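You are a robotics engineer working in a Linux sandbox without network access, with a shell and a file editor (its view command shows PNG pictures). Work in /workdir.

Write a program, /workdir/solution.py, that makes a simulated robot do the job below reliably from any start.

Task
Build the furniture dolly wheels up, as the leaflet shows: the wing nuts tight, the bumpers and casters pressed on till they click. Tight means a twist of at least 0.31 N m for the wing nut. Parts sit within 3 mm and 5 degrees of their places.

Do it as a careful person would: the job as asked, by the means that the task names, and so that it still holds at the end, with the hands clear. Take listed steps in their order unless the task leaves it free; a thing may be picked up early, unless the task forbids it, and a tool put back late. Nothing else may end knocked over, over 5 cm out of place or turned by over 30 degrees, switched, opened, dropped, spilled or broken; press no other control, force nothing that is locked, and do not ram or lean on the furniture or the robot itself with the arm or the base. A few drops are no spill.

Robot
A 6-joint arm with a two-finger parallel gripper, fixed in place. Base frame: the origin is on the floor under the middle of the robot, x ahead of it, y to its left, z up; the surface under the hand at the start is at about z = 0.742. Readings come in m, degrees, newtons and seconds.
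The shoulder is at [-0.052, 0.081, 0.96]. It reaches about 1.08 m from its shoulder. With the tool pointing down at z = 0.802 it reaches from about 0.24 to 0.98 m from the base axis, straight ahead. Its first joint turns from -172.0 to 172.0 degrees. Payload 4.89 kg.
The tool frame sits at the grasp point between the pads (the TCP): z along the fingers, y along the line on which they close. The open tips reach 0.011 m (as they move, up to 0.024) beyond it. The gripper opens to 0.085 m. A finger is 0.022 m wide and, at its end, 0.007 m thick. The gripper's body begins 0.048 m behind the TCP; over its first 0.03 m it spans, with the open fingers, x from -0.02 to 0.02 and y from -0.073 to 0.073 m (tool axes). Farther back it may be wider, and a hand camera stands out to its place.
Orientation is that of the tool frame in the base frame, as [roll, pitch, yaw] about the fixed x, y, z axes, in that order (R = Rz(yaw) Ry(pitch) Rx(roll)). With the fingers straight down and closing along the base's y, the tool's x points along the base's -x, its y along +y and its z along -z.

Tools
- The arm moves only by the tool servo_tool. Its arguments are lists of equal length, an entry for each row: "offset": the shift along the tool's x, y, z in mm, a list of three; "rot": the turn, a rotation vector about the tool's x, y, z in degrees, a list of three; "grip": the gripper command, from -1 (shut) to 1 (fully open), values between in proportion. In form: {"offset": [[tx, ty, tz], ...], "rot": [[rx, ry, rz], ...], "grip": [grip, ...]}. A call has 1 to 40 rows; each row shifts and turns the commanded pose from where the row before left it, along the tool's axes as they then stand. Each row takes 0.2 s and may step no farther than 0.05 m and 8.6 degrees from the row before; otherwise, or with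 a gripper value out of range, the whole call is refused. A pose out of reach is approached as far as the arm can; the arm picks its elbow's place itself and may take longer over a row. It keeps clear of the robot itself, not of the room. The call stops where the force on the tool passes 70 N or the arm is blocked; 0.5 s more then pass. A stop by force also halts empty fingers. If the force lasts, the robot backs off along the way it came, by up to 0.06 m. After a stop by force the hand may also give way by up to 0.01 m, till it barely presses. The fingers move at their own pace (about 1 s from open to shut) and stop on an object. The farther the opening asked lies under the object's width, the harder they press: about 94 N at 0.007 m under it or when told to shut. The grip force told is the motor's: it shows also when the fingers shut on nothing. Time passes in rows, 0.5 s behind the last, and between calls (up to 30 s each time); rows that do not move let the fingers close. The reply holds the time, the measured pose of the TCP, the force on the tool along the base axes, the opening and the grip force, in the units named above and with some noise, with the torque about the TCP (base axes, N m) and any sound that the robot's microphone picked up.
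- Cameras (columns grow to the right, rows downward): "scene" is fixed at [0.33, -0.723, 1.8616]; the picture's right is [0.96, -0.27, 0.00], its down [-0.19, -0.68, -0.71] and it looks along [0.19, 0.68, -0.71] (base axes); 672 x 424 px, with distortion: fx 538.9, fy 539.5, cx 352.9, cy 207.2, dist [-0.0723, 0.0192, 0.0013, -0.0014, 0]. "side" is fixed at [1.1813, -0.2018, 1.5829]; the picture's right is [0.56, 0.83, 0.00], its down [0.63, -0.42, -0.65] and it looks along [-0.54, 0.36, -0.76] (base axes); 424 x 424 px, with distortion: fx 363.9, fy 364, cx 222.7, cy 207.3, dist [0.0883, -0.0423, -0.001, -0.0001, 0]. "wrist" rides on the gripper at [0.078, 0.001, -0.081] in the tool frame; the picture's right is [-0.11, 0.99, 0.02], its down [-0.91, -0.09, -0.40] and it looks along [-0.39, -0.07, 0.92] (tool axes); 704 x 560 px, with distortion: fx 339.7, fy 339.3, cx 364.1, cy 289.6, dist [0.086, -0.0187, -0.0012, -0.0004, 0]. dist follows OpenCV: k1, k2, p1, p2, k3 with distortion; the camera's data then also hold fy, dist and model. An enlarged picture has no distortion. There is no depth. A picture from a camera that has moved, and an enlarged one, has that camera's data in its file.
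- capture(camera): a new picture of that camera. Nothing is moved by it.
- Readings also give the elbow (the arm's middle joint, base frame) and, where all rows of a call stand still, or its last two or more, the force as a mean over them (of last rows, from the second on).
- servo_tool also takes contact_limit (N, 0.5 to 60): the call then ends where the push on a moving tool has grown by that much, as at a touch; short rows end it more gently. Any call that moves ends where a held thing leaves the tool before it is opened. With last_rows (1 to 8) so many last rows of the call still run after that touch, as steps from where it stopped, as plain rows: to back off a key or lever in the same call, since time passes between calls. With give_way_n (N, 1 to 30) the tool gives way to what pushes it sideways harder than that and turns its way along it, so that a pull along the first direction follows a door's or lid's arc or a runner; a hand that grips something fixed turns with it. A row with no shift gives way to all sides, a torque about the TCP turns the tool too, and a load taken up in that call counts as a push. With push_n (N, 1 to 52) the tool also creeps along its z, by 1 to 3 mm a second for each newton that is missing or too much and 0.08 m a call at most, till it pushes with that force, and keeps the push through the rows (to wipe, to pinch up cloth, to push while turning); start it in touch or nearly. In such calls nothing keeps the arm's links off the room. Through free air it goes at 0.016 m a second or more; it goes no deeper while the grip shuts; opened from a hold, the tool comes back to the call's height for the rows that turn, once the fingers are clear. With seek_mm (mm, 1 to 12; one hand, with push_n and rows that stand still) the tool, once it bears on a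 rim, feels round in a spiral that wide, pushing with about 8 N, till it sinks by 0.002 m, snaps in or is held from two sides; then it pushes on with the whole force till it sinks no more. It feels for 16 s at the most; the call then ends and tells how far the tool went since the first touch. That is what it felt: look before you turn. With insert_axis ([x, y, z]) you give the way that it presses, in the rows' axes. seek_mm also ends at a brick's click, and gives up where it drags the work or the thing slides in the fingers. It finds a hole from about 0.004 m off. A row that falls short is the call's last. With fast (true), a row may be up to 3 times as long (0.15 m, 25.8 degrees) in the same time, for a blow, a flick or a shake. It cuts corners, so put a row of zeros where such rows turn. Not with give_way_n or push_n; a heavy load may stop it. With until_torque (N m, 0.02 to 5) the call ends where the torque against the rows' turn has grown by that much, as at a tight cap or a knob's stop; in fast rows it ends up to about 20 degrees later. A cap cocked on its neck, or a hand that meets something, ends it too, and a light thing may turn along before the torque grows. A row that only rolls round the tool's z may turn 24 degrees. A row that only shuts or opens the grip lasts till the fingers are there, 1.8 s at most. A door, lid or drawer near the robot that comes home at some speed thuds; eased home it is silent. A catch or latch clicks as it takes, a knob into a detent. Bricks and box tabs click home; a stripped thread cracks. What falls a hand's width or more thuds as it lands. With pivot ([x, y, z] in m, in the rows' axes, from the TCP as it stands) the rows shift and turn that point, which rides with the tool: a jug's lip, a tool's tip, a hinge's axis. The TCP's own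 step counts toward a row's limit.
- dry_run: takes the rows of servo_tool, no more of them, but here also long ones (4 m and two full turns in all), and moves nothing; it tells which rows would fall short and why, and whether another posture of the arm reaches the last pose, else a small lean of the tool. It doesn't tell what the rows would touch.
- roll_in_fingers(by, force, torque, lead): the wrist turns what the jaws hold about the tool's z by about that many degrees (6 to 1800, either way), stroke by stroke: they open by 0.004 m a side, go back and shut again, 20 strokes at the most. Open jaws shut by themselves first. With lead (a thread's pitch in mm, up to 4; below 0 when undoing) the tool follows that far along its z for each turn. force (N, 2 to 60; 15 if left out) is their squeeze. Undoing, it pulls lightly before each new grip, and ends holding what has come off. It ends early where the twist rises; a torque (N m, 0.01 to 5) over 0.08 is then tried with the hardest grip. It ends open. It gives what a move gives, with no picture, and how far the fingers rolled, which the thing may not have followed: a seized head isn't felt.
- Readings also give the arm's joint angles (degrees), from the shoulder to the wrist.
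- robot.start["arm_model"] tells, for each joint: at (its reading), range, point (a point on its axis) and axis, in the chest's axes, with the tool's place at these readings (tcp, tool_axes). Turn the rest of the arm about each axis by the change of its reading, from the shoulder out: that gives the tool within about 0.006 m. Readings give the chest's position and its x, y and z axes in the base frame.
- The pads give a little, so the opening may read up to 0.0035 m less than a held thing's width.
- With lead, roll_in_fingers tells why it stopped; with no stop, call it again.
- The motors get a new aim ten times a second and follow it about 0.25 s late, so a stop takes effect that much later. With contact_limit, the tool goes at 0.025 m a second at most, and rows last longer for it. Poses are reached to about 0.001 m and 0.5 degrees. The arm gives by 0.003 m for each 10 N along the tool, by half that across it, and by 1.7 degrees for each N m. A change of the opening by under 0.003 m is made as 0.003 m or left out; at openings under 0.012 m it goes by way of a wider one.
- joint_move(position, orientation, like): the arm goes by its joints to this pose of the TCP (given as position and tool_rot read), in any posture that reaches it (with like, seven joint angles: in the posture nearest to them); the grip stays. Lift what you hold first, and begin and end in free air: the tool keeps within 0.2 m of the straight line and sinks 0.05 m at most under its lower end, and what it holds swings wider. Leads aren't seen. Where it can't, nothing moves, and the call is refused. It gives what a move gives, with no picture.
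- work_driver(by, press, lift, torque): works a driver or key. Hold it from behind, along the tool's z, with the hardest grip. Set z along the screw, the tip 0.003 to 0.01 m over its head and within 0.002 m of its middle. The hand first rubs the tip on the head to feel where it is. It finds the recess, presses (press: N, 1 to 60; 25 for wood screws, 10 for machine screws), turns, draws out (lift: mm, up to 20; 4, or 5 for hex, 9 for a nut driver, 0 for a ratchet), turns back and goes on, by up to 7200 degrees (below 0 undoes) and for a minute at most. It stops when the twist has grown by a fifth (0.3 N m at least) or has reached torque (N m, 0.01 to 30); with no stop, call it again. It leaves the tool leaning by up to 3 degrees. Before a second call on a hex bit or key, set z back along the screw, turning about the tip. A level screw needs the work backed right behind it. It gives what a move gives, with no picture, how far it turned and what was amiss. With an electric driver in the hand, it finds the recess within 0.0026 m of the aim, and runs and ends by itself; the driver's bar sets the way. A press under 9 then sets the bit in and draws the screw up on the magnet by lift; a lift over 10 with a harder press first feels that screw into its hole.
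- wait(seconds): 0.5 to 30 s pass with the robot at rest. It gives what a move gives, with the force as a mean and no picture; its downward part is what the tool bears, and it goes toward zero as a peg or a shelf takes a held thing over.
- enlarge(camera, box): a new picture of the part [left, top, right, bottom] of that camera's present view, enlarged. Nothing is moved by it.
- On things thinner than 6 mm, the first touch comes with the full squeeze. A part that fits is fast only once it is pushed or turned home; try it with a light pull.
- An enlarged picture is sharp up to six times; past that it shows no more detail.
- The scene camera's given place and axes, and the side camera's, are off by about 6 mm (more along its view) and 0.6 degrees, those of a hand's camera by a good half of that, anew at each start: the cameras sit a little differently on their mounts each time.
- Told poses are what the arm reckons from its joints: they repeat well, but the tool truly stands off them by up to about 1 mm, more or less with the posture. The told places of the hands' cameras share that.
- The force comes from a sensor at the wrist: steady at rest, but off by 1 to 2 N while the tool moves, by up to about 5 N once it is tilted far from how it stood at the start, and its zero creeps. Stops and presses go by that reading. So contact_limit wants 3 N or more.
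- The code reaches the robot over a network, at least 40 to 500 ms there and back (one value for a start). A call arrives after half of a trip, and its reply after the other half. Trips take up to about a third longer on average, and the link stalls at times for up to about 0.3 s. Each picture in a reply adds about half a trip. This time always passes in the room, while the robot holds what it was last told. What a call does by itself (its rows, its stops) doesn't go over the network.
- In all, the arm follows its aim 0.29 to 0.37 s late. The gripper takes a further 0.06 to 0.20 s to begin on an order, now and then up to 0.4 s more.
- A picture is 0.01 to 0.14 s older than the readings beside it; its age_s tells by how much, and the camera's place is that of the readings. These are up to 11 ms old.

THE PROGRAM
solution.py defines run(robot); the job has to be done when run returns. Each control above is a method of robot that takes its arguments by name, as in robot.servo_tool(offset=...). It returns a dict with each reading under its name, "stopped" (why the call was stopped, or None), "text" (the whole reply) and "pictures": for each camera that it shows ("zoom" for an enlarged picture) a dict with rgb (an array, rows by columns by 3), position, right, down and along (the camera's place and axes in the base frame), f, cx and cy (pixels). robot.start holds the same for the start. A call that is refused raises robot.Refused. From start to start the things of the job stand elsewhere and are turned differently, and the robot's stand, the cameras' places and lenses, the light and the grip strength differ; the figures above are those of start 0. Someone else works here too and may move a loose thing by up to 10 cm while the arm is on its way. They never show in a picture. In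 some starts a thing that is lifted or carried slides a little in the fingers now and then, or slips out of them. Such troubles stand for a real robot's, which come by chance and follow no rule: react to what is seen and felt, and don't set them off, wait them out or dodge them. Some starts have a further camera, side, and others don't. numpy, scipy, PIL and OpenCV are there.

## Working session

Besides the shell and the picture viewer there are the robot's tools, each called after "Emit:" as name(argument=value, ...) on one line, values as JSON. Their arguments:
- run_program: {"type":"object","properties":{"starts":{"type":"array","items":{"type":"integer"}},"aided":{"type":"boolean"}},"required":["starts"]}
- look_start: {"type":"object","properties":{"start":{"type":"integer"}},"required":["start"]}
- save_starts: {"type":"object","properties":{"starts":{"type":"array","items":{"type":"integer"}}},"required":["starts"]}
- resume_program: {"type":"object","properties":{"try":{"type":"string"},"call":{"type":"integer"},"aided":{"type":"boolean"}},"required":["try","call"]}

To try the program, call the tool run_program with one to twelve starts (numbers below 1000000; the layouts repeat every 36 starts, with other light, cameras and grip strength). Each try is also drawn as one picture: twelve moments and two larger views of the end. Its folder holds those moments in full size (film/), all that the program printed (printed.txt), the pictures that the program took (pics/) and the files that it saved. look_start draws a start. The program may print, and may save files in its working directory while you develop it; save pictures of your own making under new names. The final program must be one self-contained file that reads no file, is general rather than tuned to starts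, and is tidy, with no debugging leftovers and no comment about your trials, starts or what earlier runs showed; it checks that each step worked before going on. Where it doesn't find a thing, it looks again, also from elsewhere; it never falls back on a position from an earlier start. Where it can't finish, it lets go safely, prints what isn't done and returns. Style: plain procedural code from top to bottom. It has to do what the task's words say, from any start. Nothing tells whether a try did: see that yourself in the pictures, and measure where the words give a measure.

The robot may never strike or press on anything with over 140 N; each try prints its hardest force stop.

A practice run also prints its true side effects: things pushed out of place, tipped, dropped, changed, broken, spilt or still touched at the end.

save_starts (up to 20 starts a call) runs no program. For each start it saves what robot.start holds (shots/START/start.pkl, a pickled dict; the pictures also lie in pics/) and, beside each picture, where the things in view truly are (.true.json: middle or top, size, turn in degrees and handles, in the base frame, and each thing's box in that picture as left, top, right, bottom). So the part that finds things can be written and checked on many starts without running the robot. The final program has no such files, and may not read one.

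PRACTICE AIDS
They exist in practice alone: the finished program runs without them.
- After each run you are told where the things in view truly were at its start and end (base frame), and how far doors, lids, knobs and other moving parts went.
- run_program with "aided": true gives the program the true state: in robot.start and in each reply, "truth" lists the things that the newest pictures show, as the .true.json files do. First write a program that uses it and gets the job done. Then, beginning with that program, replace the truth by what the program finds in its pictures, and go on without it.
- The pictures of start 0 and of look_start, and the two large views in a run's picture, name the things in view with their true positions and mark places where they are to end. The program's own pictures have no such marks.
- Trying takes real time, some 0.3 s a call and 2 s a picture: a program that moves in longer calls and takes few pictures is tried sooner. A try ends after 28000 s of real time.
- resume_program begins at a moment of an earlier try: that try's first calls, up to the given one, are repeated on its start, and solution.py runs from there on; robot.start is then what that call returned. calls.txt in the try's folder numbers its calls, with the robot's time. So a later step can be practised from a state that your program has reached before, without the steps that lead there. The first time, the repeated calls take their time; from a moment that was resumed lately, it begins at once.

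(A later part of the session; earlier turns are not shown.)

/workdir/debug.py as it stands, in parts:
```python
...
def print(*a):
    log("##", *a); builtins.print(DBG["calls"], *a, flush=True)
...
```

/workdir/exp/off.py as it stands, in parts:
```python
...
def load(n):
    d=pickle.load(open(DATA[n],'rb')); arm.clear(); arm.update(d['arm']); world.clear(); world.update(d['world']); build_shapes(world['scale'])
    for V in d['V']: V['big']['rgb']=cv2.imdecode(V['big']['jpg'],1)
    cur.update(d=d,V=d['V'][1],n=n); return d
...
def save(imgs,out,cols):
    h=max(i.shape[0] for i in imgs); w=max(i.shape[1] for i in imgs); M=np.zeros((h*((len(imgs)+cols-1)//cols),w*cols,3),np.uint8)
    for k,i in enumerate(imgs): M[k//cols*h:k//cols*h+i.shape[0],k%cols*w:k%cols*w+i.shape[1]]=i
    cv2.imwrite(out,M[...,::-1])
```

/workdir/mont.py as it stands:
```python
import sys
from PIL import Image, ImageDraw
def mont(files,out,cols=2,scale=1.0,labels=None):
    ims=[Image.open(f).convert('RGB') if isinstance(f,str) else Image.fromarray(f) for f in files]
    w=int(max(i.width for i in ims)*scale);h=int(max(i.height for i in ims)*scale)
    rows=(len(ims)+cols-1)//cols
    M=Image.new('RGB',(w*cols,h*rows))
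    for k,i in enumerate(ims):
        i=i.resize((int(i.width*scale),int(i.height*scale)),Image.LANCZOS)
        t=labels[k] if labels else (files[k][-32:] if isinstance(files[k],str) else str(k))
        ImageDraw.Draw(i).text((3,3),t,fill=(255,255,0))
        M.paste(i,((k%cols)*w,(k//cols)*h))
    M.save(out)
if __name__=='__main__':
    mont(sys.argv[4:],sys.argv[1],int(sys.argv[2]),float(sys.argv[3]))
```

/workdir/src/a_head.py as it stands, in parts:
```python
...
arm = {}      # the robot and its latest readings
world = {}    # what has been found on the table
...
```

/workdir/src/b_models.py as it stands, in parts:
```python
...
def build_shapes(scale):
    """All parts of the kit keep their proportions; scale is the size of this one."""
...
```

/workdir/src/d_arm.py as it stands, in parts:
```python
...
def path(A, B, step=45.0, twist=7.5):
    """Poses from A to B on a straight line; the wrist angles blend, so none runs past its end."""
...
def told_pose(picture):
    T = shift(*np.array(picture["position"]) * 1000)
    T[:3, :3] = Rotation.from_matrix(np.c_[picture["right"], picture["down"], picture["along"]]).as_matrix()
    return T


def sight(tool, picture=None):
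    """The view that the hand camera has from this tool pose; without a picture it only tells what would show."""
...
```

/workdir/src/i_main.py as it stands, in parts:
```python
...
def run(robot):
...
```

```bash
cd /workdir; grep -v -e stroke -e tighten runs/014_start0/log.txt | cut -c1-170 | head -210
```

```text
27 44s deck [560.7 297.4 741.3] -55.8 103.68 [-0.2 -0.5 -3.9] [ 0.1  0.1 -0.3] 0.93
31 52s leaflet 0.17 [ 43. 285.   0.] -6.0
37 58s rack 0.74
38 58s found caster [ 272.  -161.1   24.9] 1.0 0.94
40 58s found caster [256.2   4.1  24.9] 1.0 0.91
41 58s found caster [248.3  86.1  24.9] 1.0 0.92
42 58s found washer [ 351.6 -153.4   20.7] 1.0 1.0
43 58s found washer [343.  -71.8  20.7] 1.0 1.0
44 58s found washer [335.2  13.1  20.7] 1.0 1.0
45 58s found washer [327.3  93.2  20.7] 1.0 0.98
58 58s found nut [537.8  -9.1  -0. ] 1.0 0.91
60 58s found nut [513.2 136.   -0. ] 1.0 0.79
63 58s found nut [ 483.8 -159.6    0. ] 1.0 0.92
86 91s found batten [-256.7  -16.8    0. ] 1.0 0.99
87 91s found batten [-357.5   -9.7    0. ] 1.0 0.99
91 91s found caster [  25.2 -174.    17.5] -0.06 0.87
95 91s found nut [139.4 205.8  -0. ] 1.0 0.88
105 91s found bumper [-381.8  300.8    0. ] 1.0 0.96
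126 115s found bumper [-446.5   82.6   -0. ] 1.0 0.93
127 115s found bumper [-458.6  -74.3    0. ] 1.0 1.0
149 134s rack 0.4
165 145s rack 0.7
246 200s checkpoint real 239 cpu 29
246 200s plan bumper [-458.6  -74.3    0. ] (np.float64(0.0), np.float64(9.7), [62.0, 0.0, 0.0, 2.0], [6.0, 0.0, 0.0, 32.0])
249 210s confirm bumper [ 1.  -0.3  0. ] [ 0.   0.  -0.3] 0.98
251 212s confirm bumper [-0.2  0.2 -0. ] [-0.   0.   0.3] 0.96
253 217s gripped bumper 45.1 45.62 89.5 [ 0.  -0.3 -0.3]
254 217s in hand [0.2 0.3 0. ] [0. 0. 0.] [-0.2 -0.2  0.3] [-0.2  0.2 -0. ] 0.98
257 224s check grip [-0.  0.  0.] [ 0. -0. -0.] 0.99 45.1
258 224s check deck [-0.2 -0.4 -0. ] 0.05 0.97
259 224s marks [[-0.0, 0.0, 0.0, 0.69]]
260 228s near [0.1 0.3 0.6] [0.1 0.  0.2]
261 231s slid on [0.4 0.4 1.6] 14.83 0.0 [-0.1  0.2  1.9]
266 238s check deck [ 0.4  0.2 -0. ] 0.05 0.85
267 238s on seat bumper [-0.   0.   1.5] [-0.1 -0.1  1.1] 0.99
272 248s press 22 [-4.6 -0.7 17.9] [ 0.4  0.  -0.3] 0
273 250s   ! ['heard: snap'] [758.9 211.5 800.9] [-6.8 -2.3 31.2]
273 250s press 34 [-6.8 -1.1 30.4] [ 0.2 -0.2 -1.4] 1
278 257s check deck [ 0.1  0.1 -0. ] -0.0 0.85
279 257s on seat bumper [ 0.1 -0.2  0.5] [-0.1 -0.1 -0.3] 0.99
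279 257s checkpoint real 282 cpu 30
279 257s plan bumper [-446.7   83.2    0. ] (np.float64(0.0), np.float64(9.7), [56.0, -0.0, 0.0, -4.0], [-6.0, -0.0, -0.0, -0.0])
282 263s confirm bumper [ 1.1 -0.1  0. ] [ 0.  -0.  -0.1] 0.98
284 265s confirm bumper [-0.1 -0.1  0. ] [0. 0. 0.] 0.96
286 270s gripped bumper 45.4 45.62 89.1 [-0.1 -0.5  0.2]
287 270s in hand [0.2 0.1 0. ] [ 0. -0.  0.] [-0.2 -0.3  0.4] [-0.2  0.2 -0. ] 0.95
290 277s check grip [-0. -0.  0.] [ 0.  0. -0.] 0.98 45.4
291 277s check deck [-0.1  0.2 -0. ] -0.17 0.93
292 277s marks [[-0.1, -0.1, 0.0, 0.78]]
293 280s near [ 0.8 -0.3 -0.2] [0.2 0.2 0.3]
294 283s slid on [ 0.4 -0.2  1.9] 14.83 0.0 [-0.6 -0.5  0.8]
299 289s check deck [-0.2 -0.1  0. ] 0.14 0.81
300 289s on seat bumper [-0.  -0.1  1.6] [-0.1 -0.  -0.1] 0.99
305 300s press 22 [-5.2  0.7 22.5] [ 0.3  0.  -0.2] 0
306 302s press 34 [-5.3  2.8 34.4] [ 0.3 -0.2 -0.3] 0
307 304s press 46 [-7.  -0.  46.3] [ 0.1 -0.1 -0.4] 0
308 306s   ! ['heard: snap'] [568.2  81.7 800.9] [-4.6  1.5 50.7]
308 306s press 54 [-4.8  1.9 49.9] [-0.1  0.1 -1.3] 1
313 312s check deck [0.  0.1 0. ] 0.04 0.84
314 312s on seat bumper [-0.  -0.1  0.3] [-0.  -0.1 -1.8] 0.99
314 312s checkpoint real 330 cpu 31
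314 312s plan bumper [-381.2  301.6    0. ] (np.float64(1.2), np.float64(9.5), [48.0, 12.0, -1.0, 3.0], [35.0, 12.0, 1.0, -4.0])
317 319s confirm bumper [1.  0.5 0. ] [-0.   0.  -0.1] 0.94
319 321s confirm bumper [ 0.1 -0.1  0. ] [-0.   0.  -0.1] 0.96
321 326s gripped bumper 45.1 45.62 89.1 [ 0.2  0.  -0. ]
322 326s in hand [ 0.4 -0.1 -0. ] [ 0.  -0.   0.1] [-0.2 -0.3  0.3] [-0.2  0.1  0. ] 0.99
325 330s check grip [-0.1 -0.   0.1] [ 0. -0. -0.] 1.0 45.1
326 330s check deck [ 0.3 -0.  -0. ] -0.13 0.92
327 330s marks [[0.0, 0.1, 0.0, 0.94]]
328 334s near [-0.9 -0.1 -0.8] [-0.  -0.1  0. ]
329 337s slid on [0.  0.4 1.8] 14.83 0.0 [-0.1 -1.1  1.3]
334 343s check deck [-0.1 -0.  -0. ] 0.09 0.88
335 343s on seat bumper [-0.2  0.2  1.5] [-0.   0.1 -0.5] 0.98
340 354s press 22 [-1.9 -4.1 17.8] [ 0.2  0.3 -0.2] 0
341 356s   ! ['heard: snap'] [553.8 513.  800.8] [-4.7 -4.8 30.9]
341 356s press 34 [-4.4 -5.1 30.4] [ 0.1 -0.4 -1.5] 1
346 362s check deck [ 0.1 -0.  -0. ] -0.04 0.88
347 362s on seat bumper [-0.1  0.1  0.5] [-0.1  0.2  0.1] 0.98
347 362s checkpoint real 371 cpu 31
353 369s rack 0.73
436 421s rack 0.39
452 431s rack 0.71
533 487s ## Trying again: no bumper is found that the hand can take.
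534 492s checkpoint real 523 cpu 43
540 495s rack 0.74
573 514s found bumper [-73.4 214.9   0. ] 1.0 0.96
573 514s plan bumper [-73.4 214.9   0. ] (np.float64(0.0), np.float64(9.7), [27.0, -0.0, -0.0, -3.0], [36.0, -0.0, -0.0, 2.0])
576 522s confirm bumper [0.6 0.3 0. ] [-0.   0.  -0.8] 0.99
578 524s confirm bumper [0.2 0.  0. ] [-0.  0.  0.] 0.99
580 529s gripped bumper 44.5 45.62 87.0 [-0.3 -0.5  0.2]
581 529s in hand [ 0.  -0.4  0. ] [-0.   0.   0.2] [-0.1 -0.1  0.1] [-0.2  0.3  0.1] 0.99
584 534s check grip [-0.1 -0.   0.1] [-0.  -0.1  0. ] 0.97 44.5
585 534s check deck [0.  0.4 0. ] 0.03 0.95
586 534s marks [[-0.3, -0.1, 0.0, 0.74]]
587 537s near [-0.1  0.1 -0.1] [-0.2 -0.2 -0.2]
588 540s slid on [0.2 0.  2.1] 14.83 0.0 [-0.2 -0.6  0.7]
593 546s check deck [ 0.1 -0.   0. ] -0.06 0.86
594 546s on seat bumper [-0.2  0.1  1.2] [ 0.1 -0.   0.3] 0.97
599 557s press 22 [-3.9 -3.5 23.4] [ 0.4  0.1 -0.2] 0
600 559s press 34 [-4.  -5.6 33.6] [ 0.3  0.1 -0.3] 0
601 561s   ! ['heard: snap'] [363.  383.2 801. ] [-6.1 -5.1 46.3]
601 561s press 46 [-5.3 -4.  45.8] [ 0.2 -0.4 -1.2] 1
606 568s check deck [-0.1  0.  -0. ] -0.03 0.86
607 568s on seat bumper [ 0.1 -0.   0.2] [-0.   0.1 -1.7] 0.99
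607 568s checkpoint real 602 cpu 47
607 568s plan batten [-256.5  -17.     0. ] (np.float64(0.0), np.float64(11.4), [43.0, -0.0, 0.0, 13.0], [19.0, -0.0, -0.0, 75.0])
610 572s confirm batten [ 0.5  0.5 -0. ] [-0.  -0.   0.1] 0.99
612 574s confirm batten [-0.1 -0.1  0. ] [ 0. -0. -0.] 0.99
614 578s gripped batten 41.6 41.47 93.9 [0.4 0.3 0.2]
615 578s in hand [-0.1  0.   0. ] [ 0. -0.  0.] [ 0.2  0.1 -0.3] [-0.  -0.1  0. ] 1.0
618 586s check grip [ 0.1  0.3 -0.3] [-0.5  0.1 -0. ] 1.0 41.6
619 586s check deck [-0.1 -0.5  0. ] 0.09 0.97
621 586s marks [[0.2, 0.0, 0.0, 0.13], [0.2, 0.2, 0.0, 0.99]]
622 590s near [ 0.3  0.8 -0.5] [ 0.2 -0.2  0.3]
623 593s slid on [-0.3  0.4  0.9] 38.88 0.0 [-1.2 -1.   3.3]
628 602s check deck [ 0.1  0.1 -0. ] -0.02 0.94
629 602s on seat batten [ 0.  -0.1  0.2] [0.1 0.1 0.4] 0.95
629 602s checkpoint real 631 cpu 47
629 602s plan batten [-357.6   -9.6    0. ] (np.float64(0.0), np.float64(11.4), [52.0, 0.0, 0.0, 17.0], [15.0, -0.0, -0.0, 71.0])
632 607s confirm batten [-7.3  2.2  0. ] [ 0.   0.  -0.1] 0.23
632 607s ## Trying again: the batten is not where it was seen.
633 609s checkpoint real 635 cpu 47
638 612s found batten [-404.8  -51.9    0. ] 1.0 0.99
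638 612s plan batten [-404.8  -51.9    0. ] (np.float64(0.0), np.float64(11.4), [57.0, -0.0, 0.0, 22.0], [15.0, -0.0, -0.0, 71.0])
641 617s confirm batten [ 0.4 -0.1 -0. ] [ 0. -0.  0.] 0.99
643 619s confirm batten [ 0.2  0.1 -0. ] [ 0. -0.  0.] 0.99
645 624s gripped batten 41.6 41.47 88.4 [-0.1 -0.5 -0.4]
646 624s in hand [ 0.7 -0.4 -0. ] [ 0. -0.  0.] [-0.2 -0.2  0.3] [-0.2 -0.2 -0. ] 1.0
649 630s check grip [-0.   0.1 -0.1] [-0.   0.1  0.1] 1.0 41.6
650 630s check deck [0.  0.2 0. ] 0.02 0.92
652 630s marks [[0.3, 0.1, 0.0, 0.74], [0.2, 0.0, 0.0, 0.99]]
653 634s near [0.4 0.3 0.3] [ 0.1  0.1 -0.1]
654 638s slid on [0.3 0.1 0. ] 38.88 0.0 [-0.1  0.1 -1. ]
659 646s check deck [-0.4  0.2 -0. ] -0.03 0.92
660 646s on seat batten [ 0.3 -0.   0.4] [-0.5  0.1 -0. ] 0.94
660 646s checkpoint real 667 cpu 48
660 646s plan washer [ 351.9 -153.7   20.7] (np.float64(0.0), np.float64(13.2), [-21.0, 0.0, -0.0, -1.0], [24.0, -0.0, -0.0, -1.0])
663 652s confirm washer [0.5 0.4 0. ] [-0. -0. -0.] 0.99
665 654s confirm washer [ 0.1 -0.1  0. ] [-0. -0.  0.] 1.0
667 658s gripped washer 30.4 31.1 53.0 [0.7 0.1 0.2]
668 658s in hand [-0.4  0.1  0. ] [-0. -0. -0.] [-0.2  0.1  0.3] [-0.2  0.2  0. ] 1.0
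671 664s check grip [ 0.1  0.  -0.2] [0.  0.2 0. ] 1.0 30.4
672 664s check deck [ 0.2 -0.4 -0. ] 0.0 0.99
673 664s marks [[0.2, 0.1, 0.0, 1.0]]
674 668s near [ 0.3  0.2 -0.6] [-0.   0.3 -0.1]
675 670s slid on [0.4 0.4 4.9] 14.0 6.32 [-0.5  0.3  1.9]
680 676s check deck [-0.4  0.1 -0. ] -0.01 0.89
681 676s on seat washer [0.1 0.1 1. ] [-0.3  0.4  0.1] 0.9
681 676s checkpoint real 698 cpu 49
681 676s plan washer [343.1 -72.   20.7] (np.float64(0.0), np.float64(14.1), [-15.0, 0.0, -0.0, 6.0], [21.0, -0.0, -0.0, -3.0])
684 683s confirm washer [0.4 0.5 0. ] [-0.  -0.   0.1] 0.99
686 685s confirm washer [ 0.2 -0.2  0. ] [-0. -0.  0.] 1.0
688 690s gripped washer 28.8 31.1 34.8 [-0.3  0.1 -0.6]
689 690s in hand [-0.1 -0.3 -0. ] [-0. -0. -0.] [-0.4  0.2  0.6] [-0.1  0.1 -0. ] 1.0
692 695s check grip [ 0.2  0.  -0.2] [0.  0.3 0. ] 1.0 28.8
693 695s check deck [ 0.3 -0.1 -0. ] 0.0 0.99
694 695s marks [[-0.0, 0.1, 0.0, 0.98]]
695 698s near [ 1.   0.4 -0.6] [-0.1 -0.  -0.2]
696 700s slid on [0.1 0.5 5.5] 14.0 6.66 [0.1 0.3 0.6]
701 707s check deck [ 0.1  0.2 -0. ] 0.03 0.94
702 707s on seat washer [-0.3  0.5  0.3] [-0.   0.   0.1] 0.92
702 707s checkpoint real 732 cpu 49
702 707s plan washer [335.3  12.3  20.7] (np.float64(0.0), np.float64(13.6), [-9.0, 0.0, -0.0, 12.0], [15.0, -0.0, -0.0, 1.0])
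705 712s confirm washer [0.2 0.2 0. ] [-0.  -0.   0.1] 0.99
707 714s confirm washer [0.  0.3 0. ] [-0.  -0.   0.1] 1.0
709 719s gripped washer 30.7 31.1 52.4 [0.3 0.1 0. ]
710 719s in hand [ 0.9 -0.3 -0. ] [-0. -0.  0.] [-0.8  0.3  1.2] [-0.3 -0.1 -0. ] 1.0
713 724s check grip [ 0.3  0.  -0.4] [-0.   0.4 -0. ] 1.0 30.7
714 724s check deck [-0.1 -0.5 -0. ] 0.05 0.93
715 724s marks [[0.1, 0.1, 0.0, 0.98]]
716 728s near [0.5 0.1 0. ] [ 0.1 -0.  -0.2]
717 730s slid on [0.5 0.1 5.6] 14.0 6.16 [ 0.1 -1.   1.6]
722 736s check deck [-0.4  0.  -0. ] -0.08 0.79
723 736s on seat washer [-0.2  0.3 -0. ] [ 0.1 -0.1  0. ] 0.94
723 736s checkpoint real 760 cpu 50
723 736s plan washer [327.3  93.1  20.7] (np.float64(0.0), np.float64(10.9), [-4.0, 0.0, -0.0, 16.0], [10.0, -0.0, -0.0, -4.0])
726 742s confirm washer [0.4 0.5 0. ] [-0.  -0.   0.2] 0.99
728 744s confirm washer [0.3 0.2 0. ] [-0. -0.  0.] 1.0
730 748s gripped washer 29.1 31.1 35.9 [0.6 0.2 0.5]
731 748s in hand [-0.  0.  0.] [-0. -0.  0.] [-0.3  0.1  0.4] [ 0.2  0.  -0. ] 1.0
734 754s check grip [ 0.2  0.  -0.3] [ 0.   0.3 -0. ] 1.0 28.8
735 754s check deck [ 0.2 -0.1 -0. ] 0.01 0.93
736 754s marks [[0.0, 0.1, 0.0, 0.98]]
737 758s near [-0.2 -0.1 -0.1] [ 0.1 -0.  -0. ]
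738 760s slid on [-0.3 -0.1  5.4] 14.0 6.11 [ 0.1 -0.5  0.7]
743 766s check deck [-0.1  0.2 -0. ] 0.04 0.87
744 766s on seat washer [-0.1  0.  -0.2] [ 0.2 -0.2  0.1] 0.96
744 766s checkpoint real 792 cpu 51
744 766s plan nut [ 483.8 -160.3   -0. ] (np.float64(0.4), np.float64(7.4), [-28.0, -0.0, 0.0, 68.0], [24.0, -0.0, -0.0, -1.0])
747 775s confirm nut [0.1 0.6 0. ] [-0.   0.  -0.6] 0.98
749 776s confirm nut [0.2 0.1 0. ] [-0.   0.  -0.1] 0.94
751 781s gripped nut 18.2 19.7 93.7 [ 0.  -0.2  0.3]
752 781s in hand [-0.1 -0.2 -0. ] [-0.  0.  0.] [-0.   0.3  0.5] [-0.4  0.3 -0.1] 0.97
755 788s check grip [ 0.5  0.  -0.5] [-0.2  0.5 -1.1] 0.97 18.2
756 788s check deck [ 0.2 -0.  -0. ] -0.03 0.89
757 788s marks [[0.2, 0.1, 0.0, 1.0]]
758 791s near [ 0.1 -0.1 -0.8] [-0.2 -0.1 -0.1]
759 794s slid on [0.2 0.1 7.1] 11.92 0.0 [-0.6 -0.6  0.8]
760 799s thread 165.61 0.8 [-4.2 -2.6  4.7] 0.06
765 810s check deck [-0.6 -0.3 -0. ] 0.04 0.77
766 810s on seat nut [-0.  0.  7.] [ 0.  -0.1 15.8] 0.96
791 894s   ! ['stopped in row 8: the torque grew by the amount asked; the commanded pose is now the measured one'] [586.2 375.1 814.6] [-0.5  0.1  1. ]
802 910s check deck [ 0.4  0.3 -0. ] -0.04 0.83
803 910s on seat nut [ 0.  -0.   0.6] [ 0.3 -0.1 53. ] 0.93
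803 910s checkpoint real 976 cpu 52
803 910s plan nut [139.5 205.4   0. ] (np.float64(0.2), np.float64(7.4), [12.0, 0.0, -0.0, -51.0], [21.0, -0.0, -0.0, -3.0])
806 915s confirm nut [0.2 0.1 0. ] [-0. -0.  0.] 0.98
808 917s confirm nut [-0.4 -1.   2. ] [-0.9  0.   0. ] 0.98
810 922s gripped nut 17.9 19.7 93.4 [0.2 0.4 0. ]
811 922s in hand [ 0.  -0.2 -0. ] [-0.  0. -0.] [ 0.3  0.5 -0.8] [ 0.1  0.  -0.1] 1.0
```

View /workdir/runs/014_start0/film.png

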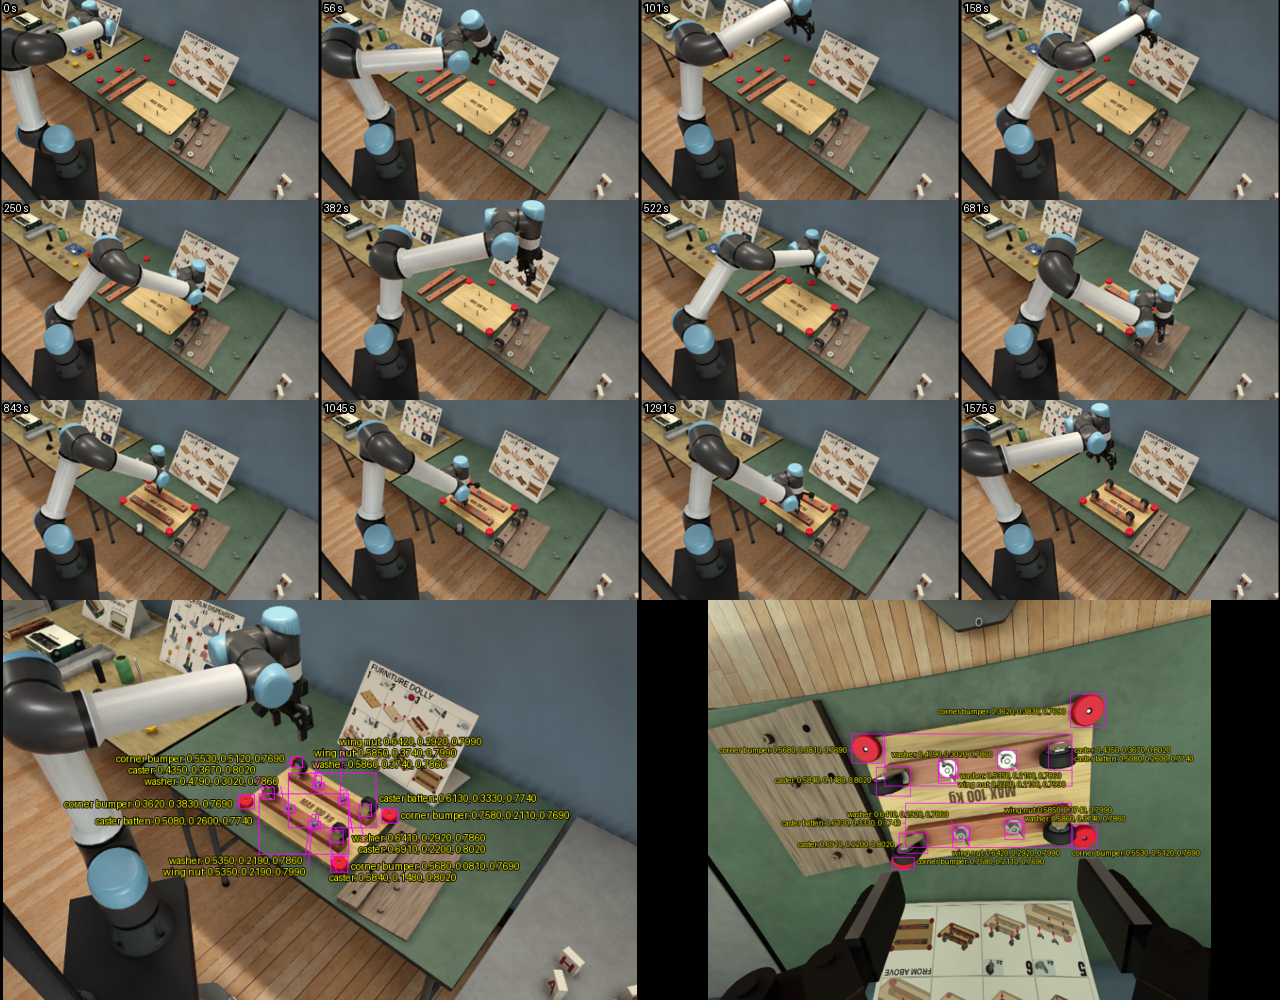

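```bash
cd /workdir && grep -e stroke runs/014_start0/log.txt | head -12 | cut -c1-120;  grep -h -e tighten runs/014_start[02]/log.txt | awk '{if($4=="0.0")printf "\n"; printf "%s ", $(NF-1)}'; echo; grep -h tighten runs/014_start0/log.txt | head -8; sed -n '/plan caster/,$p' runs/014_start0/log.txt | grep -v -e "check deck" -e near -e confirm| cut -c1-150 | tail -42; echo; grep -e caster -e '##' -e "no route" runs/014_start2/log.txt | cut -c1-150 | head -40; grep -B3 -A4 "^195.*##" runs/014_start2/log.txt | cut -c1-150
```

```text
771 821s stroke [ 0.4  0.4 -0.1] [-0.3 -0.5  0.9] 0.05 24.3 29.8
773 828s stroke [0.7 0.6 0. ] [-0.4  0.3  1.1] 0.05 24.3 30.31
775 835s stroke [0.3 0.4 0. ] [-0.5  0.4  0.6] 0.05 24.3 30.36
777 843s stroke [-0.1  0.  -0.4] [-1.2  1.1  0.5] 0.05 24.3 29.97
779 850s stroke [ 0.1  0.2 -0.3] [ 0.5 -0.3  1.4] 0.05 23.7 30.2
781 857s stroke [-0.3 -0.3 -0.3] [-0.4  0.8  0.1] 0.04 23.0 29.82
783 865s stroke [-0.1  0.2  0. ] [-0.9  0.9  1.1] 0.03 23.7 29.98
785 872s stroke [-0.3 -0.1 -0.4] [-0.5  0.4  1.1] 0.05 23.7 29.97
787 880s stroke [0.  0.2 0.1] [-0.1 -0.1  0.9] 0.05 23.7 30.07
789 887s stroke [-0.1 -0.2  0. ] [-0.7  0.2  0.5] 0.04 23.7 29.93
858 989s stroke [ 0.2 -0.3 -0.5] [-0.2 -0.4  0.5] 0.05 24.3 30.12
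860 996s stroke [-0.1  0.1 -0.3] [ 1.4 -1.3  0.5] 0.04 23.0 30.05
-0.09 0.85 0.73 -0.26 0.66 0.73 0.04 0.56 0.96 -0.06 0.11 0.48 0.9 0.81 0.26 0.38 0.56 0.7 0.12 0.35 0.44 0.68 1.08 0.21 0.4 0.49 0.88 0.99 0.27 0.4 0.75 0.78 
794 899s tighten 0 -35.21 [0.1 0.2 0.1] [-3.6 -2.1 16.7] -0.09 17.3
795 901s tighten 4 -32.23 [0.1 0.2 0.2] [-3.6 -3.1 16.4] 0.85 17.3
796 902s tighten 8 -28.45 [0.1 0.2 0.3] [-3.8 -3.2 16.5] 0.73 17.3
881 1067s tighten 0 -36.51 [0.1 0.  0. ] [-3.5 -2.3 18.5] -0.26 17.3
882 1068s tighten 4 -33.83 [0.2 0.3 0. ] [-3.5 -1.7 18.8] 0.66 16.6
883 1070s tighten 8 -30.21 [0.2 0.5 0.5] [-2.9 -3.2 18.5] 0.73 17.3
940 1210s tighten 0 -30.28 [0.1 0.1 0. ] [-3.8 -1.6 16.2] 0.04 17.3
941 1211s tighten 4 -27.67 [0.2 0.3 0. ] [-2.8 -1.8 16.6] 0.56 16.6
1044 1421s gripped caster 28.8 29.03 93.7 [ 0.5 -0.1  0.1]
1045 1421s in hand [-0.1  0.6  0.1] [ 0.4 -0.   0.2] [-0.   0.   0.3] [-0.4 -0.3 -0. ] 0.89
1048 1425s check grip [-0.1  0.1  0.1] [-0.1 -0.1  0. ] 0.91 28.8
1050 1425s marks [[0.3, -0.2, 0.0, 0.95]]
1052 1432s slid on [ 0.1 -0.1  1.5] 21.77 0.0 [ 0.  -1.   0.7]
1054 1436s press 22 [-5.1 -0.7 21.3] [ 0.3  0.  -0.2] 0
1055 1437s press 34 [-5.2 -1.5 32.9] [ 0.3  0.  -0.3] 0
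1056 1439s press 46 [-4.8  0.4 44.6] [ 0.2 -0.2 -0.5] 0
1057 1441s   ! ['heard: snap'] [585.7 145.6 829.5] [-5.2 -0.3 52.1]
1057 1441s press 54 [-5.3  0.7 51.3] [ 0.3 -0.3 -1.2] 1
1064 1451s on seat caster [ 0.4 -0.1  1. ] [ 0.1 -0.3  0.4] 0.87
1064 1451s checkpoint real 1654 cpu 56
1064 1451s plan caster [248.   87.1  24.9] (np.float64(0.2), np.float64(24.4), [0.0, -0.0, -0.0, 43.0], [30.0, -0.0, -0.0, 86.0])
1071 1464s gripped caster 28.8 29.03 93.3 [-0.1 -0.  -0. ]
1072 1464s in hand [-0.2 -0.1  0. ] [ 0.3 -0.1  0.1] [0.  0.  0.3] [-0.3 -0.4  0. ] 0.93
1075 1470s check grip [-0.1 -0.2  0.2] [ 0.2  0.1 -0. ] 0.9 28.8
1077 1470s marks [[-0.5, -0.6, 0.0, 1.0]]
1079 1477s slid on [0.3 0.4 1.8] 21.77 0.0 [ 0.5 -1.   0.9]
1081 1480s press 22 [-4.1 -3.  19.3] [ 0.3  0.1 -0.3] 0
1082 1482s press 34 [-4.  -2.8 31.5] [ 0.2  0.  -0.4] 0
1083 1484s press 46 [-6.3 -4.6 44.6] [ 0.3  0.1 -0.5] 0
1084 1486s   ! ['heard: snap'] [540.6 437.4 829.4] [-4.8 -4.6 51.3]
1084 1486s press 54 [-5.2 -3.6 50.2] [-0.2 -0.2 -1.4] 1
1091 1497s on seat caster [-0.5 -0.1 -0.6] [-0.4  0.1  0.3] 0.82
1091 1497s checkpoint real 1715 cpu 57
1091 1497s plan caster [  24.2 -172.3   17.5] (np.float64(2.4), np.float64(13.3), [1.0, 9.0, 8.0, -51.0], [50.0, -79.0, -44.0, -8.0])
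1098 1509s gripped caster 32.6 33.18 93.6 [ 0.1  0.7 -0.5]
1099 1509s in hand [-0.1  0.3 -0.1] [-0.1  0.2  0.4] [ 0.1  0.1 -0.2] [ 0.2 -0.1  0.1] 0.97
1102 1517s check grip [-0.  -0.1  0.1] [-0.3 -0.   0.1] 0.97 32.6
1104 1517s marks [[1.1, 0.7, 0.0, 1.0]]
1106 1522s slid on [ 0.4  0.4 17.3] 21.77 13.89 [ 2.9  1.1 -1.8]
1109 1524s check grip [-0.  -0.1  0.1] [-0.2 -0.1  0.1] 0.97 32.6
1111 1524s marks [[0.5, 0.1, 0.0, 0.99]]
1113 1530s slid on [ 0.3  0.7 12.8] 21.77 13.89 [ 3.7  1.3 -0.9]
1119 1538s on seat caster [-0.7  0.7 -3.4] [-0.2  0.1  9. ] 0.56
1126 1556s press 22 [-2.9 -0.8 21.6] [ 1.1  0.6 -0.3] 0
1127 1558s press 34 [-3.7 -2.9 33.8] [ 1.1  0.7 -0.4] 0
1128 1560s   ! ['heard: snap'] [434.7 366.6 824.1] [-5.8 -3.9 45.8]
1128 1560s press 46 [-6.7 -4.4 45.1] [ 0.4  0.5 -1.5] 1
1135 1570s on seat caster [0.4 0.1 0.6] [ -0.2  -0.  -59.8] 0.84
1137 1575s ## The dolly is built.
1137 1575s checkpoint real 1802 cpu 58

38 49s found caster [ 267.9 -146.6   26. ] 1.0 0.87
39 49s found caster [269.3 -60.1  25.9] 1.0 0.87
41 49s found caster [271.9 113.   25.9] 1.0 0.89
57 49s found caster [282.1 237.1  17.7] -0.03 0.86
195 171s ## Trying again: the bumper is not where it was seen.
655 972s plan caster [ 267.7 -146.    26. ] (np.float64(0.2), np.float64(19.5), [1.0, -0.0, -0.0, 46.0], [21.0, -0.0, -0.0, 65.0])
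658 978s confirm caster [-0.1 -0.  -0. ] [ 0.1 -0.1 -0.4] 0.91
660 979s confirm caster [-0.1 -0.3  0. ] [-0. -0.  0.] 0.93
662 983s gripped caster 30.4 30.26 40.2 [ 0.5  0.4 -0.5]
679 1006s on seat caster [0.2 0.4 0.9] [-0.1 -0.2 -0.3] 0.87
679 1006s plan caster [269.  -59.4  25.9] (np.float64(0.2), np.float64(25.7), [7.0, -0.0, -0.0, 52.0], [16.0, -0.0, -0.0, 60.0])
682 1011s confirm caster [-0.2  0.  -0. ] [ 0.1 -0.1 -0.4] 0.92
684 1012s confirm caster [-0.  -0.2  0. ] [ 0. -0. -0.] 0.92
686 1017s gripped caster 30.4 30.26 40.2 [ 0.6  0.  -0.3]
703 1036s on seat caster [0.9 0.2 2.3] [ 0.3 -0.8  0. ] 0.86
703 1036s plan caster [271.7 113.6  25.9] (np.float64(0.3), np.float64(25.7), [14.0, -0.0, -0.0, 59.0], [42.0, -0.0, -0.0, 86.0])
706 1041s confirm caster [-0.2 -0.   0. ] [ 0.1 -0.  -0.5] 0.9
708 1043s confirm caster [-0.2 -0.1  0. ] [ 0. -0.  0.] 0.93
710 1047s gripped caster 30.0 30.26 39.4 [ 0.2  0.3 -0.6]
728 1073s on seat caster [0.  0.4 0.7] [-0.2 -0.1 -0.3] 0.88
728 1073s plan caster [281.6 237.4  17.7] None
728 1073s plan caster [281.6 237.4  17.7] None
728 1073s plan caster [281.6 237.4  17.7] None
728 1073s ## Trying again: no caster is found that the hand can take.
729 1074s plan caster [281.6 237.4  17.7] None
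729 1074s plan caster [281.6 237.4  17.7] None
729 1074s plan caster [281.6 237.4  17.7] None
729 1074s ## Trying again: no caster is found that the hand can take.
730 1075s plan caster [281.6 237.4  17.7] None
730 1075s plan caster [281.6 237.4  17.7] None
730 1075s plan caster [281.6 237.4  17.7] None
730 1075s ## Trying again: no caster is found that the hand can take.
731 1076s plan caster [281.6 237.4  17.7] None
731 1076s plan caster [281.6 237.4  17.7] None
731 1076s plan caster [281.6 237.4  17.7] None
731 1076s ## Trying again: no caster is found that the hand can take.
732 1077s plan caster [281.6 237.4  17.7] None
732 1077s plan caster [281.6 237.4  17.7] None
732 1077s plan caster [281.6 237.4  17.7] None
732 1077s ## Trying again: no caster is found that the hand can take.
190 164s plan bumper [-303.7  240.1    0. ] (np.float64(2.7), np.float64(9.4), [58.0, 13.0, -20.0, 55.0], [46.0, 24.0, -0.0, 1.0])
193 170s confirm bumper [-0.1 -0.4  0. ] [-0.  -0.  -0.4] 0.93
195 171s confirm bumper [0.3 0.5 0. ] [-0. -0. -0.] 0.2
195 171s ## Trying again: the bumper is not where it was seen.
197 176s checkpoint real 195 cpu 16
201 180s found bumper [-310.7  314.8    0. ] 1.0 0.89
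201 180s plan bumper [-397.6  215.8    0. ] (np.float64(1.2), np.float64(9.7), [59.0, 12.0, 0.0, -0.0], [46.0, 12.0, -0.0, 1.0])
204 184s confirm bumper [-0.1 -0.1 -0. ] [-0.   0.  -0.9] 0.93
```

```bash
cd /workdir && ls runs/014_start0/pics | tail -8; ls runs/014_start0/pics | wc -l; du -sh runs/014_start0; df -h . | tail -1; cat runs/014_start0/pics/1119_zoom.json; python3 mont.py v/a.png 2 0.8 runs/014_start0/pics/{1118,1119,1134,1135}_zoom.png
```

```text
961_zoom.json
961_zoom.png
962_zoom.json
962_zoom.png
971_zoom.json
971_zoom.png
972_zoom.json
972_zoom.png
1226
251M	runs/014_start0
/dev/vda        252G  2.9G   79G   4% /cat: runs/014_start0/pics/1119_zoom.json: No such file or directory
Traceback (most recent call last):
  File "/workdir/mont.py", line 15, in <module>
    mont(sys.argv[4:],sys.argv[1],int(sys.argv[2]),float(sys.argv[3]))
    ~~~~^^^^^^^^^^^^^^^^^^^^^^^^^^^^^^^^^^^^^^^^^^^^^^^^^^^^^^^^^^^^^^
  File "/workdir/mont.py", line 4, in mont
    ims=[Image.open(f).convert('RGB') if isinstance(f,str) else Image.fromarray(f) for f in files]
         ~~~~~~~~~~^^^
FileNotFoundError: [Errno 2] No such file or directory: 'runs/014_start0/pics/1118_zoom.png'
```

View /workdir/v/a.png

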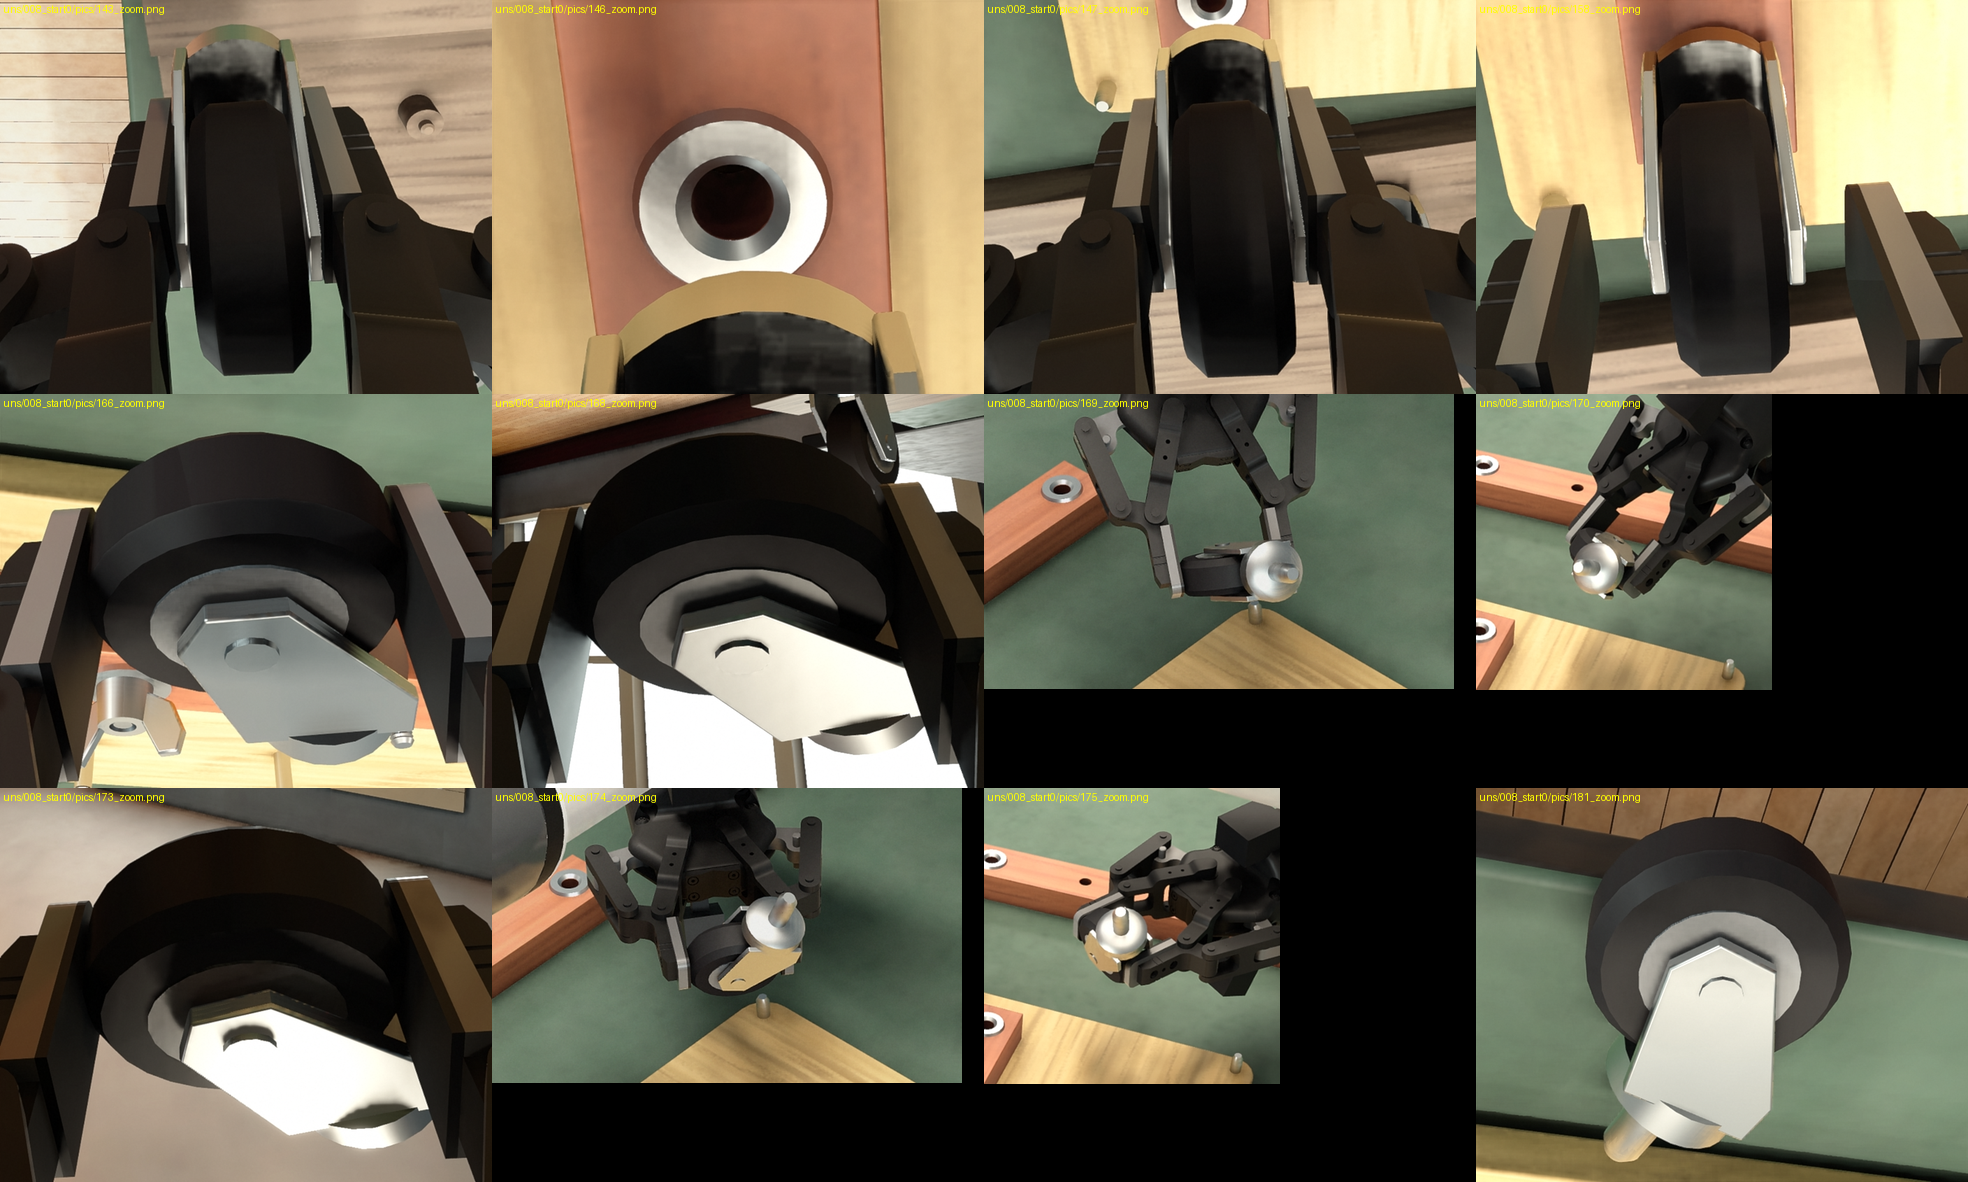

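```bash
cd /workdir && ls runs/014_start0/pics | grep png | sort -n | sed -n '1,8p;590,$p' | tr '\n' ' '; grep enlarge runs/014_start0/calls.txt | awk '{print $1}' | sed -n '1,6p;590,$p' | tr '\n' ' '; cat runs/014_start0/pics/972_zoom.json
```

```text
000_scene.png 000_side.png 000_wrist.png 003_zoom.png 006_zoom.png 008_zoom.png 011_zoom.png 014_zoom.png 1114_zoom.png 1128_zoom.png 1129_zoom.png 1132_zoom.png 1134_zoom.png 1137_zoom.png 1140_zoom.png 1141_zoom.png 1142_zoom.png 1155_zoom.png 1156_zoom.png 1159_zoom.png 1161_zoom.png 1165_zoom.png 1168_zoom.png 1169_zoom.png 1170_zoom.png 1175_zoom.png 1176_zoom.png 1177_zoom.png 1184_zoom.png 1185_zoom.png 1200_zoom.png 1201_zoom.png 3 5 7 9 11 12 1067 1069 1072 1075 1076 1077 1090 1091 1094 1096 1099 1102 1103 1104 1109 1110 1111 1118 1119 1134 1135 {"position": [0.5715, 0.2578, 0.9455], "right": [-0.3468, 0.9376, -0.0241], "down": [0.858, 0.3275, 0.3957], "along": [0.3789, 0.1165, -0.9181], "f": 1792.3, "cx": 237.5, "cy": 135.0, "age_s": 0.072}
```

```bash
cd /workdir && cat > exp/rp.py <<'EOF'
exec(open('/workdir/exp/off.py').read())
import os,re
def log(*a): print(*a)
def picmap(run):
    R=f'/workdir/runs/{run}'
    calls=[int(l.split()[0]) for l in open(R+'/calls.txt') if 'enlarge' in l]
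    files=sorted(glob.glob(R+'/pics/*_zoom.png'),key=lambda f:int(os.path.basename(f).split('_')[0]))
    return dict(zip(calls[len(calls)-len(files):],files))
def ck(run,call=10**6):
    cs=sorted(int(re.findall(r'ck(\d+)',f)[0]) for f in glob.glob(f'/workdir/runs/{run}/ck*.pkl')); c=max([c for c in cs if c<=call] or cs[:1])
    d=pickle.load(open(f'/workdir/runs/{run}/ck{c}.pkl','rb')); arm.clear(); world.clear(); arm.update(d['arm']); world.update(d['world']); build_shapes(world['scale']); return c
def picture(run,call):
    f=picmap(run)[call]; p=json.load(open(f[:-3]+'json')); p['rgb']=cv2.imread(f)[...,::-1].copy(); return p
def pview(run,call):
    p=picture(run,call); return sight(told_pose(p)@inv(arm['mount']),p)
EOF
cat > pm.py <<'EOF'
import sys; exec(open('/workdir/exp/rp.py').read())
# pm.py cols scale run call call ... [run call ...]
cols,sc=int(sys.argv[1]),float(sys.argv[2]); ims=[]
for a in sys.argv[3:]:
    if '_' in a: run=a; M=picmap(run); continue
    cs=[c for c in M if int(a.split('-')[0])<=c<=int(a.split('-')[-1])]
    for c in cs:
        im=cv2.resize(cv2.imread(M[c])[...,::-1],None,fx=sc,fy=sc,interpolation=cv2.INTER_AREA); cv2.putText(im,f'{run[4:]} {c}',(4,14),0,0.5,(255,255,0),1); ims.append(im)
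save(ims,'/workdir/v/a.png',cols)
EOF
python3 pm.py 3 0.6 014_start0 1109-1135
```

```text
(no output)
```

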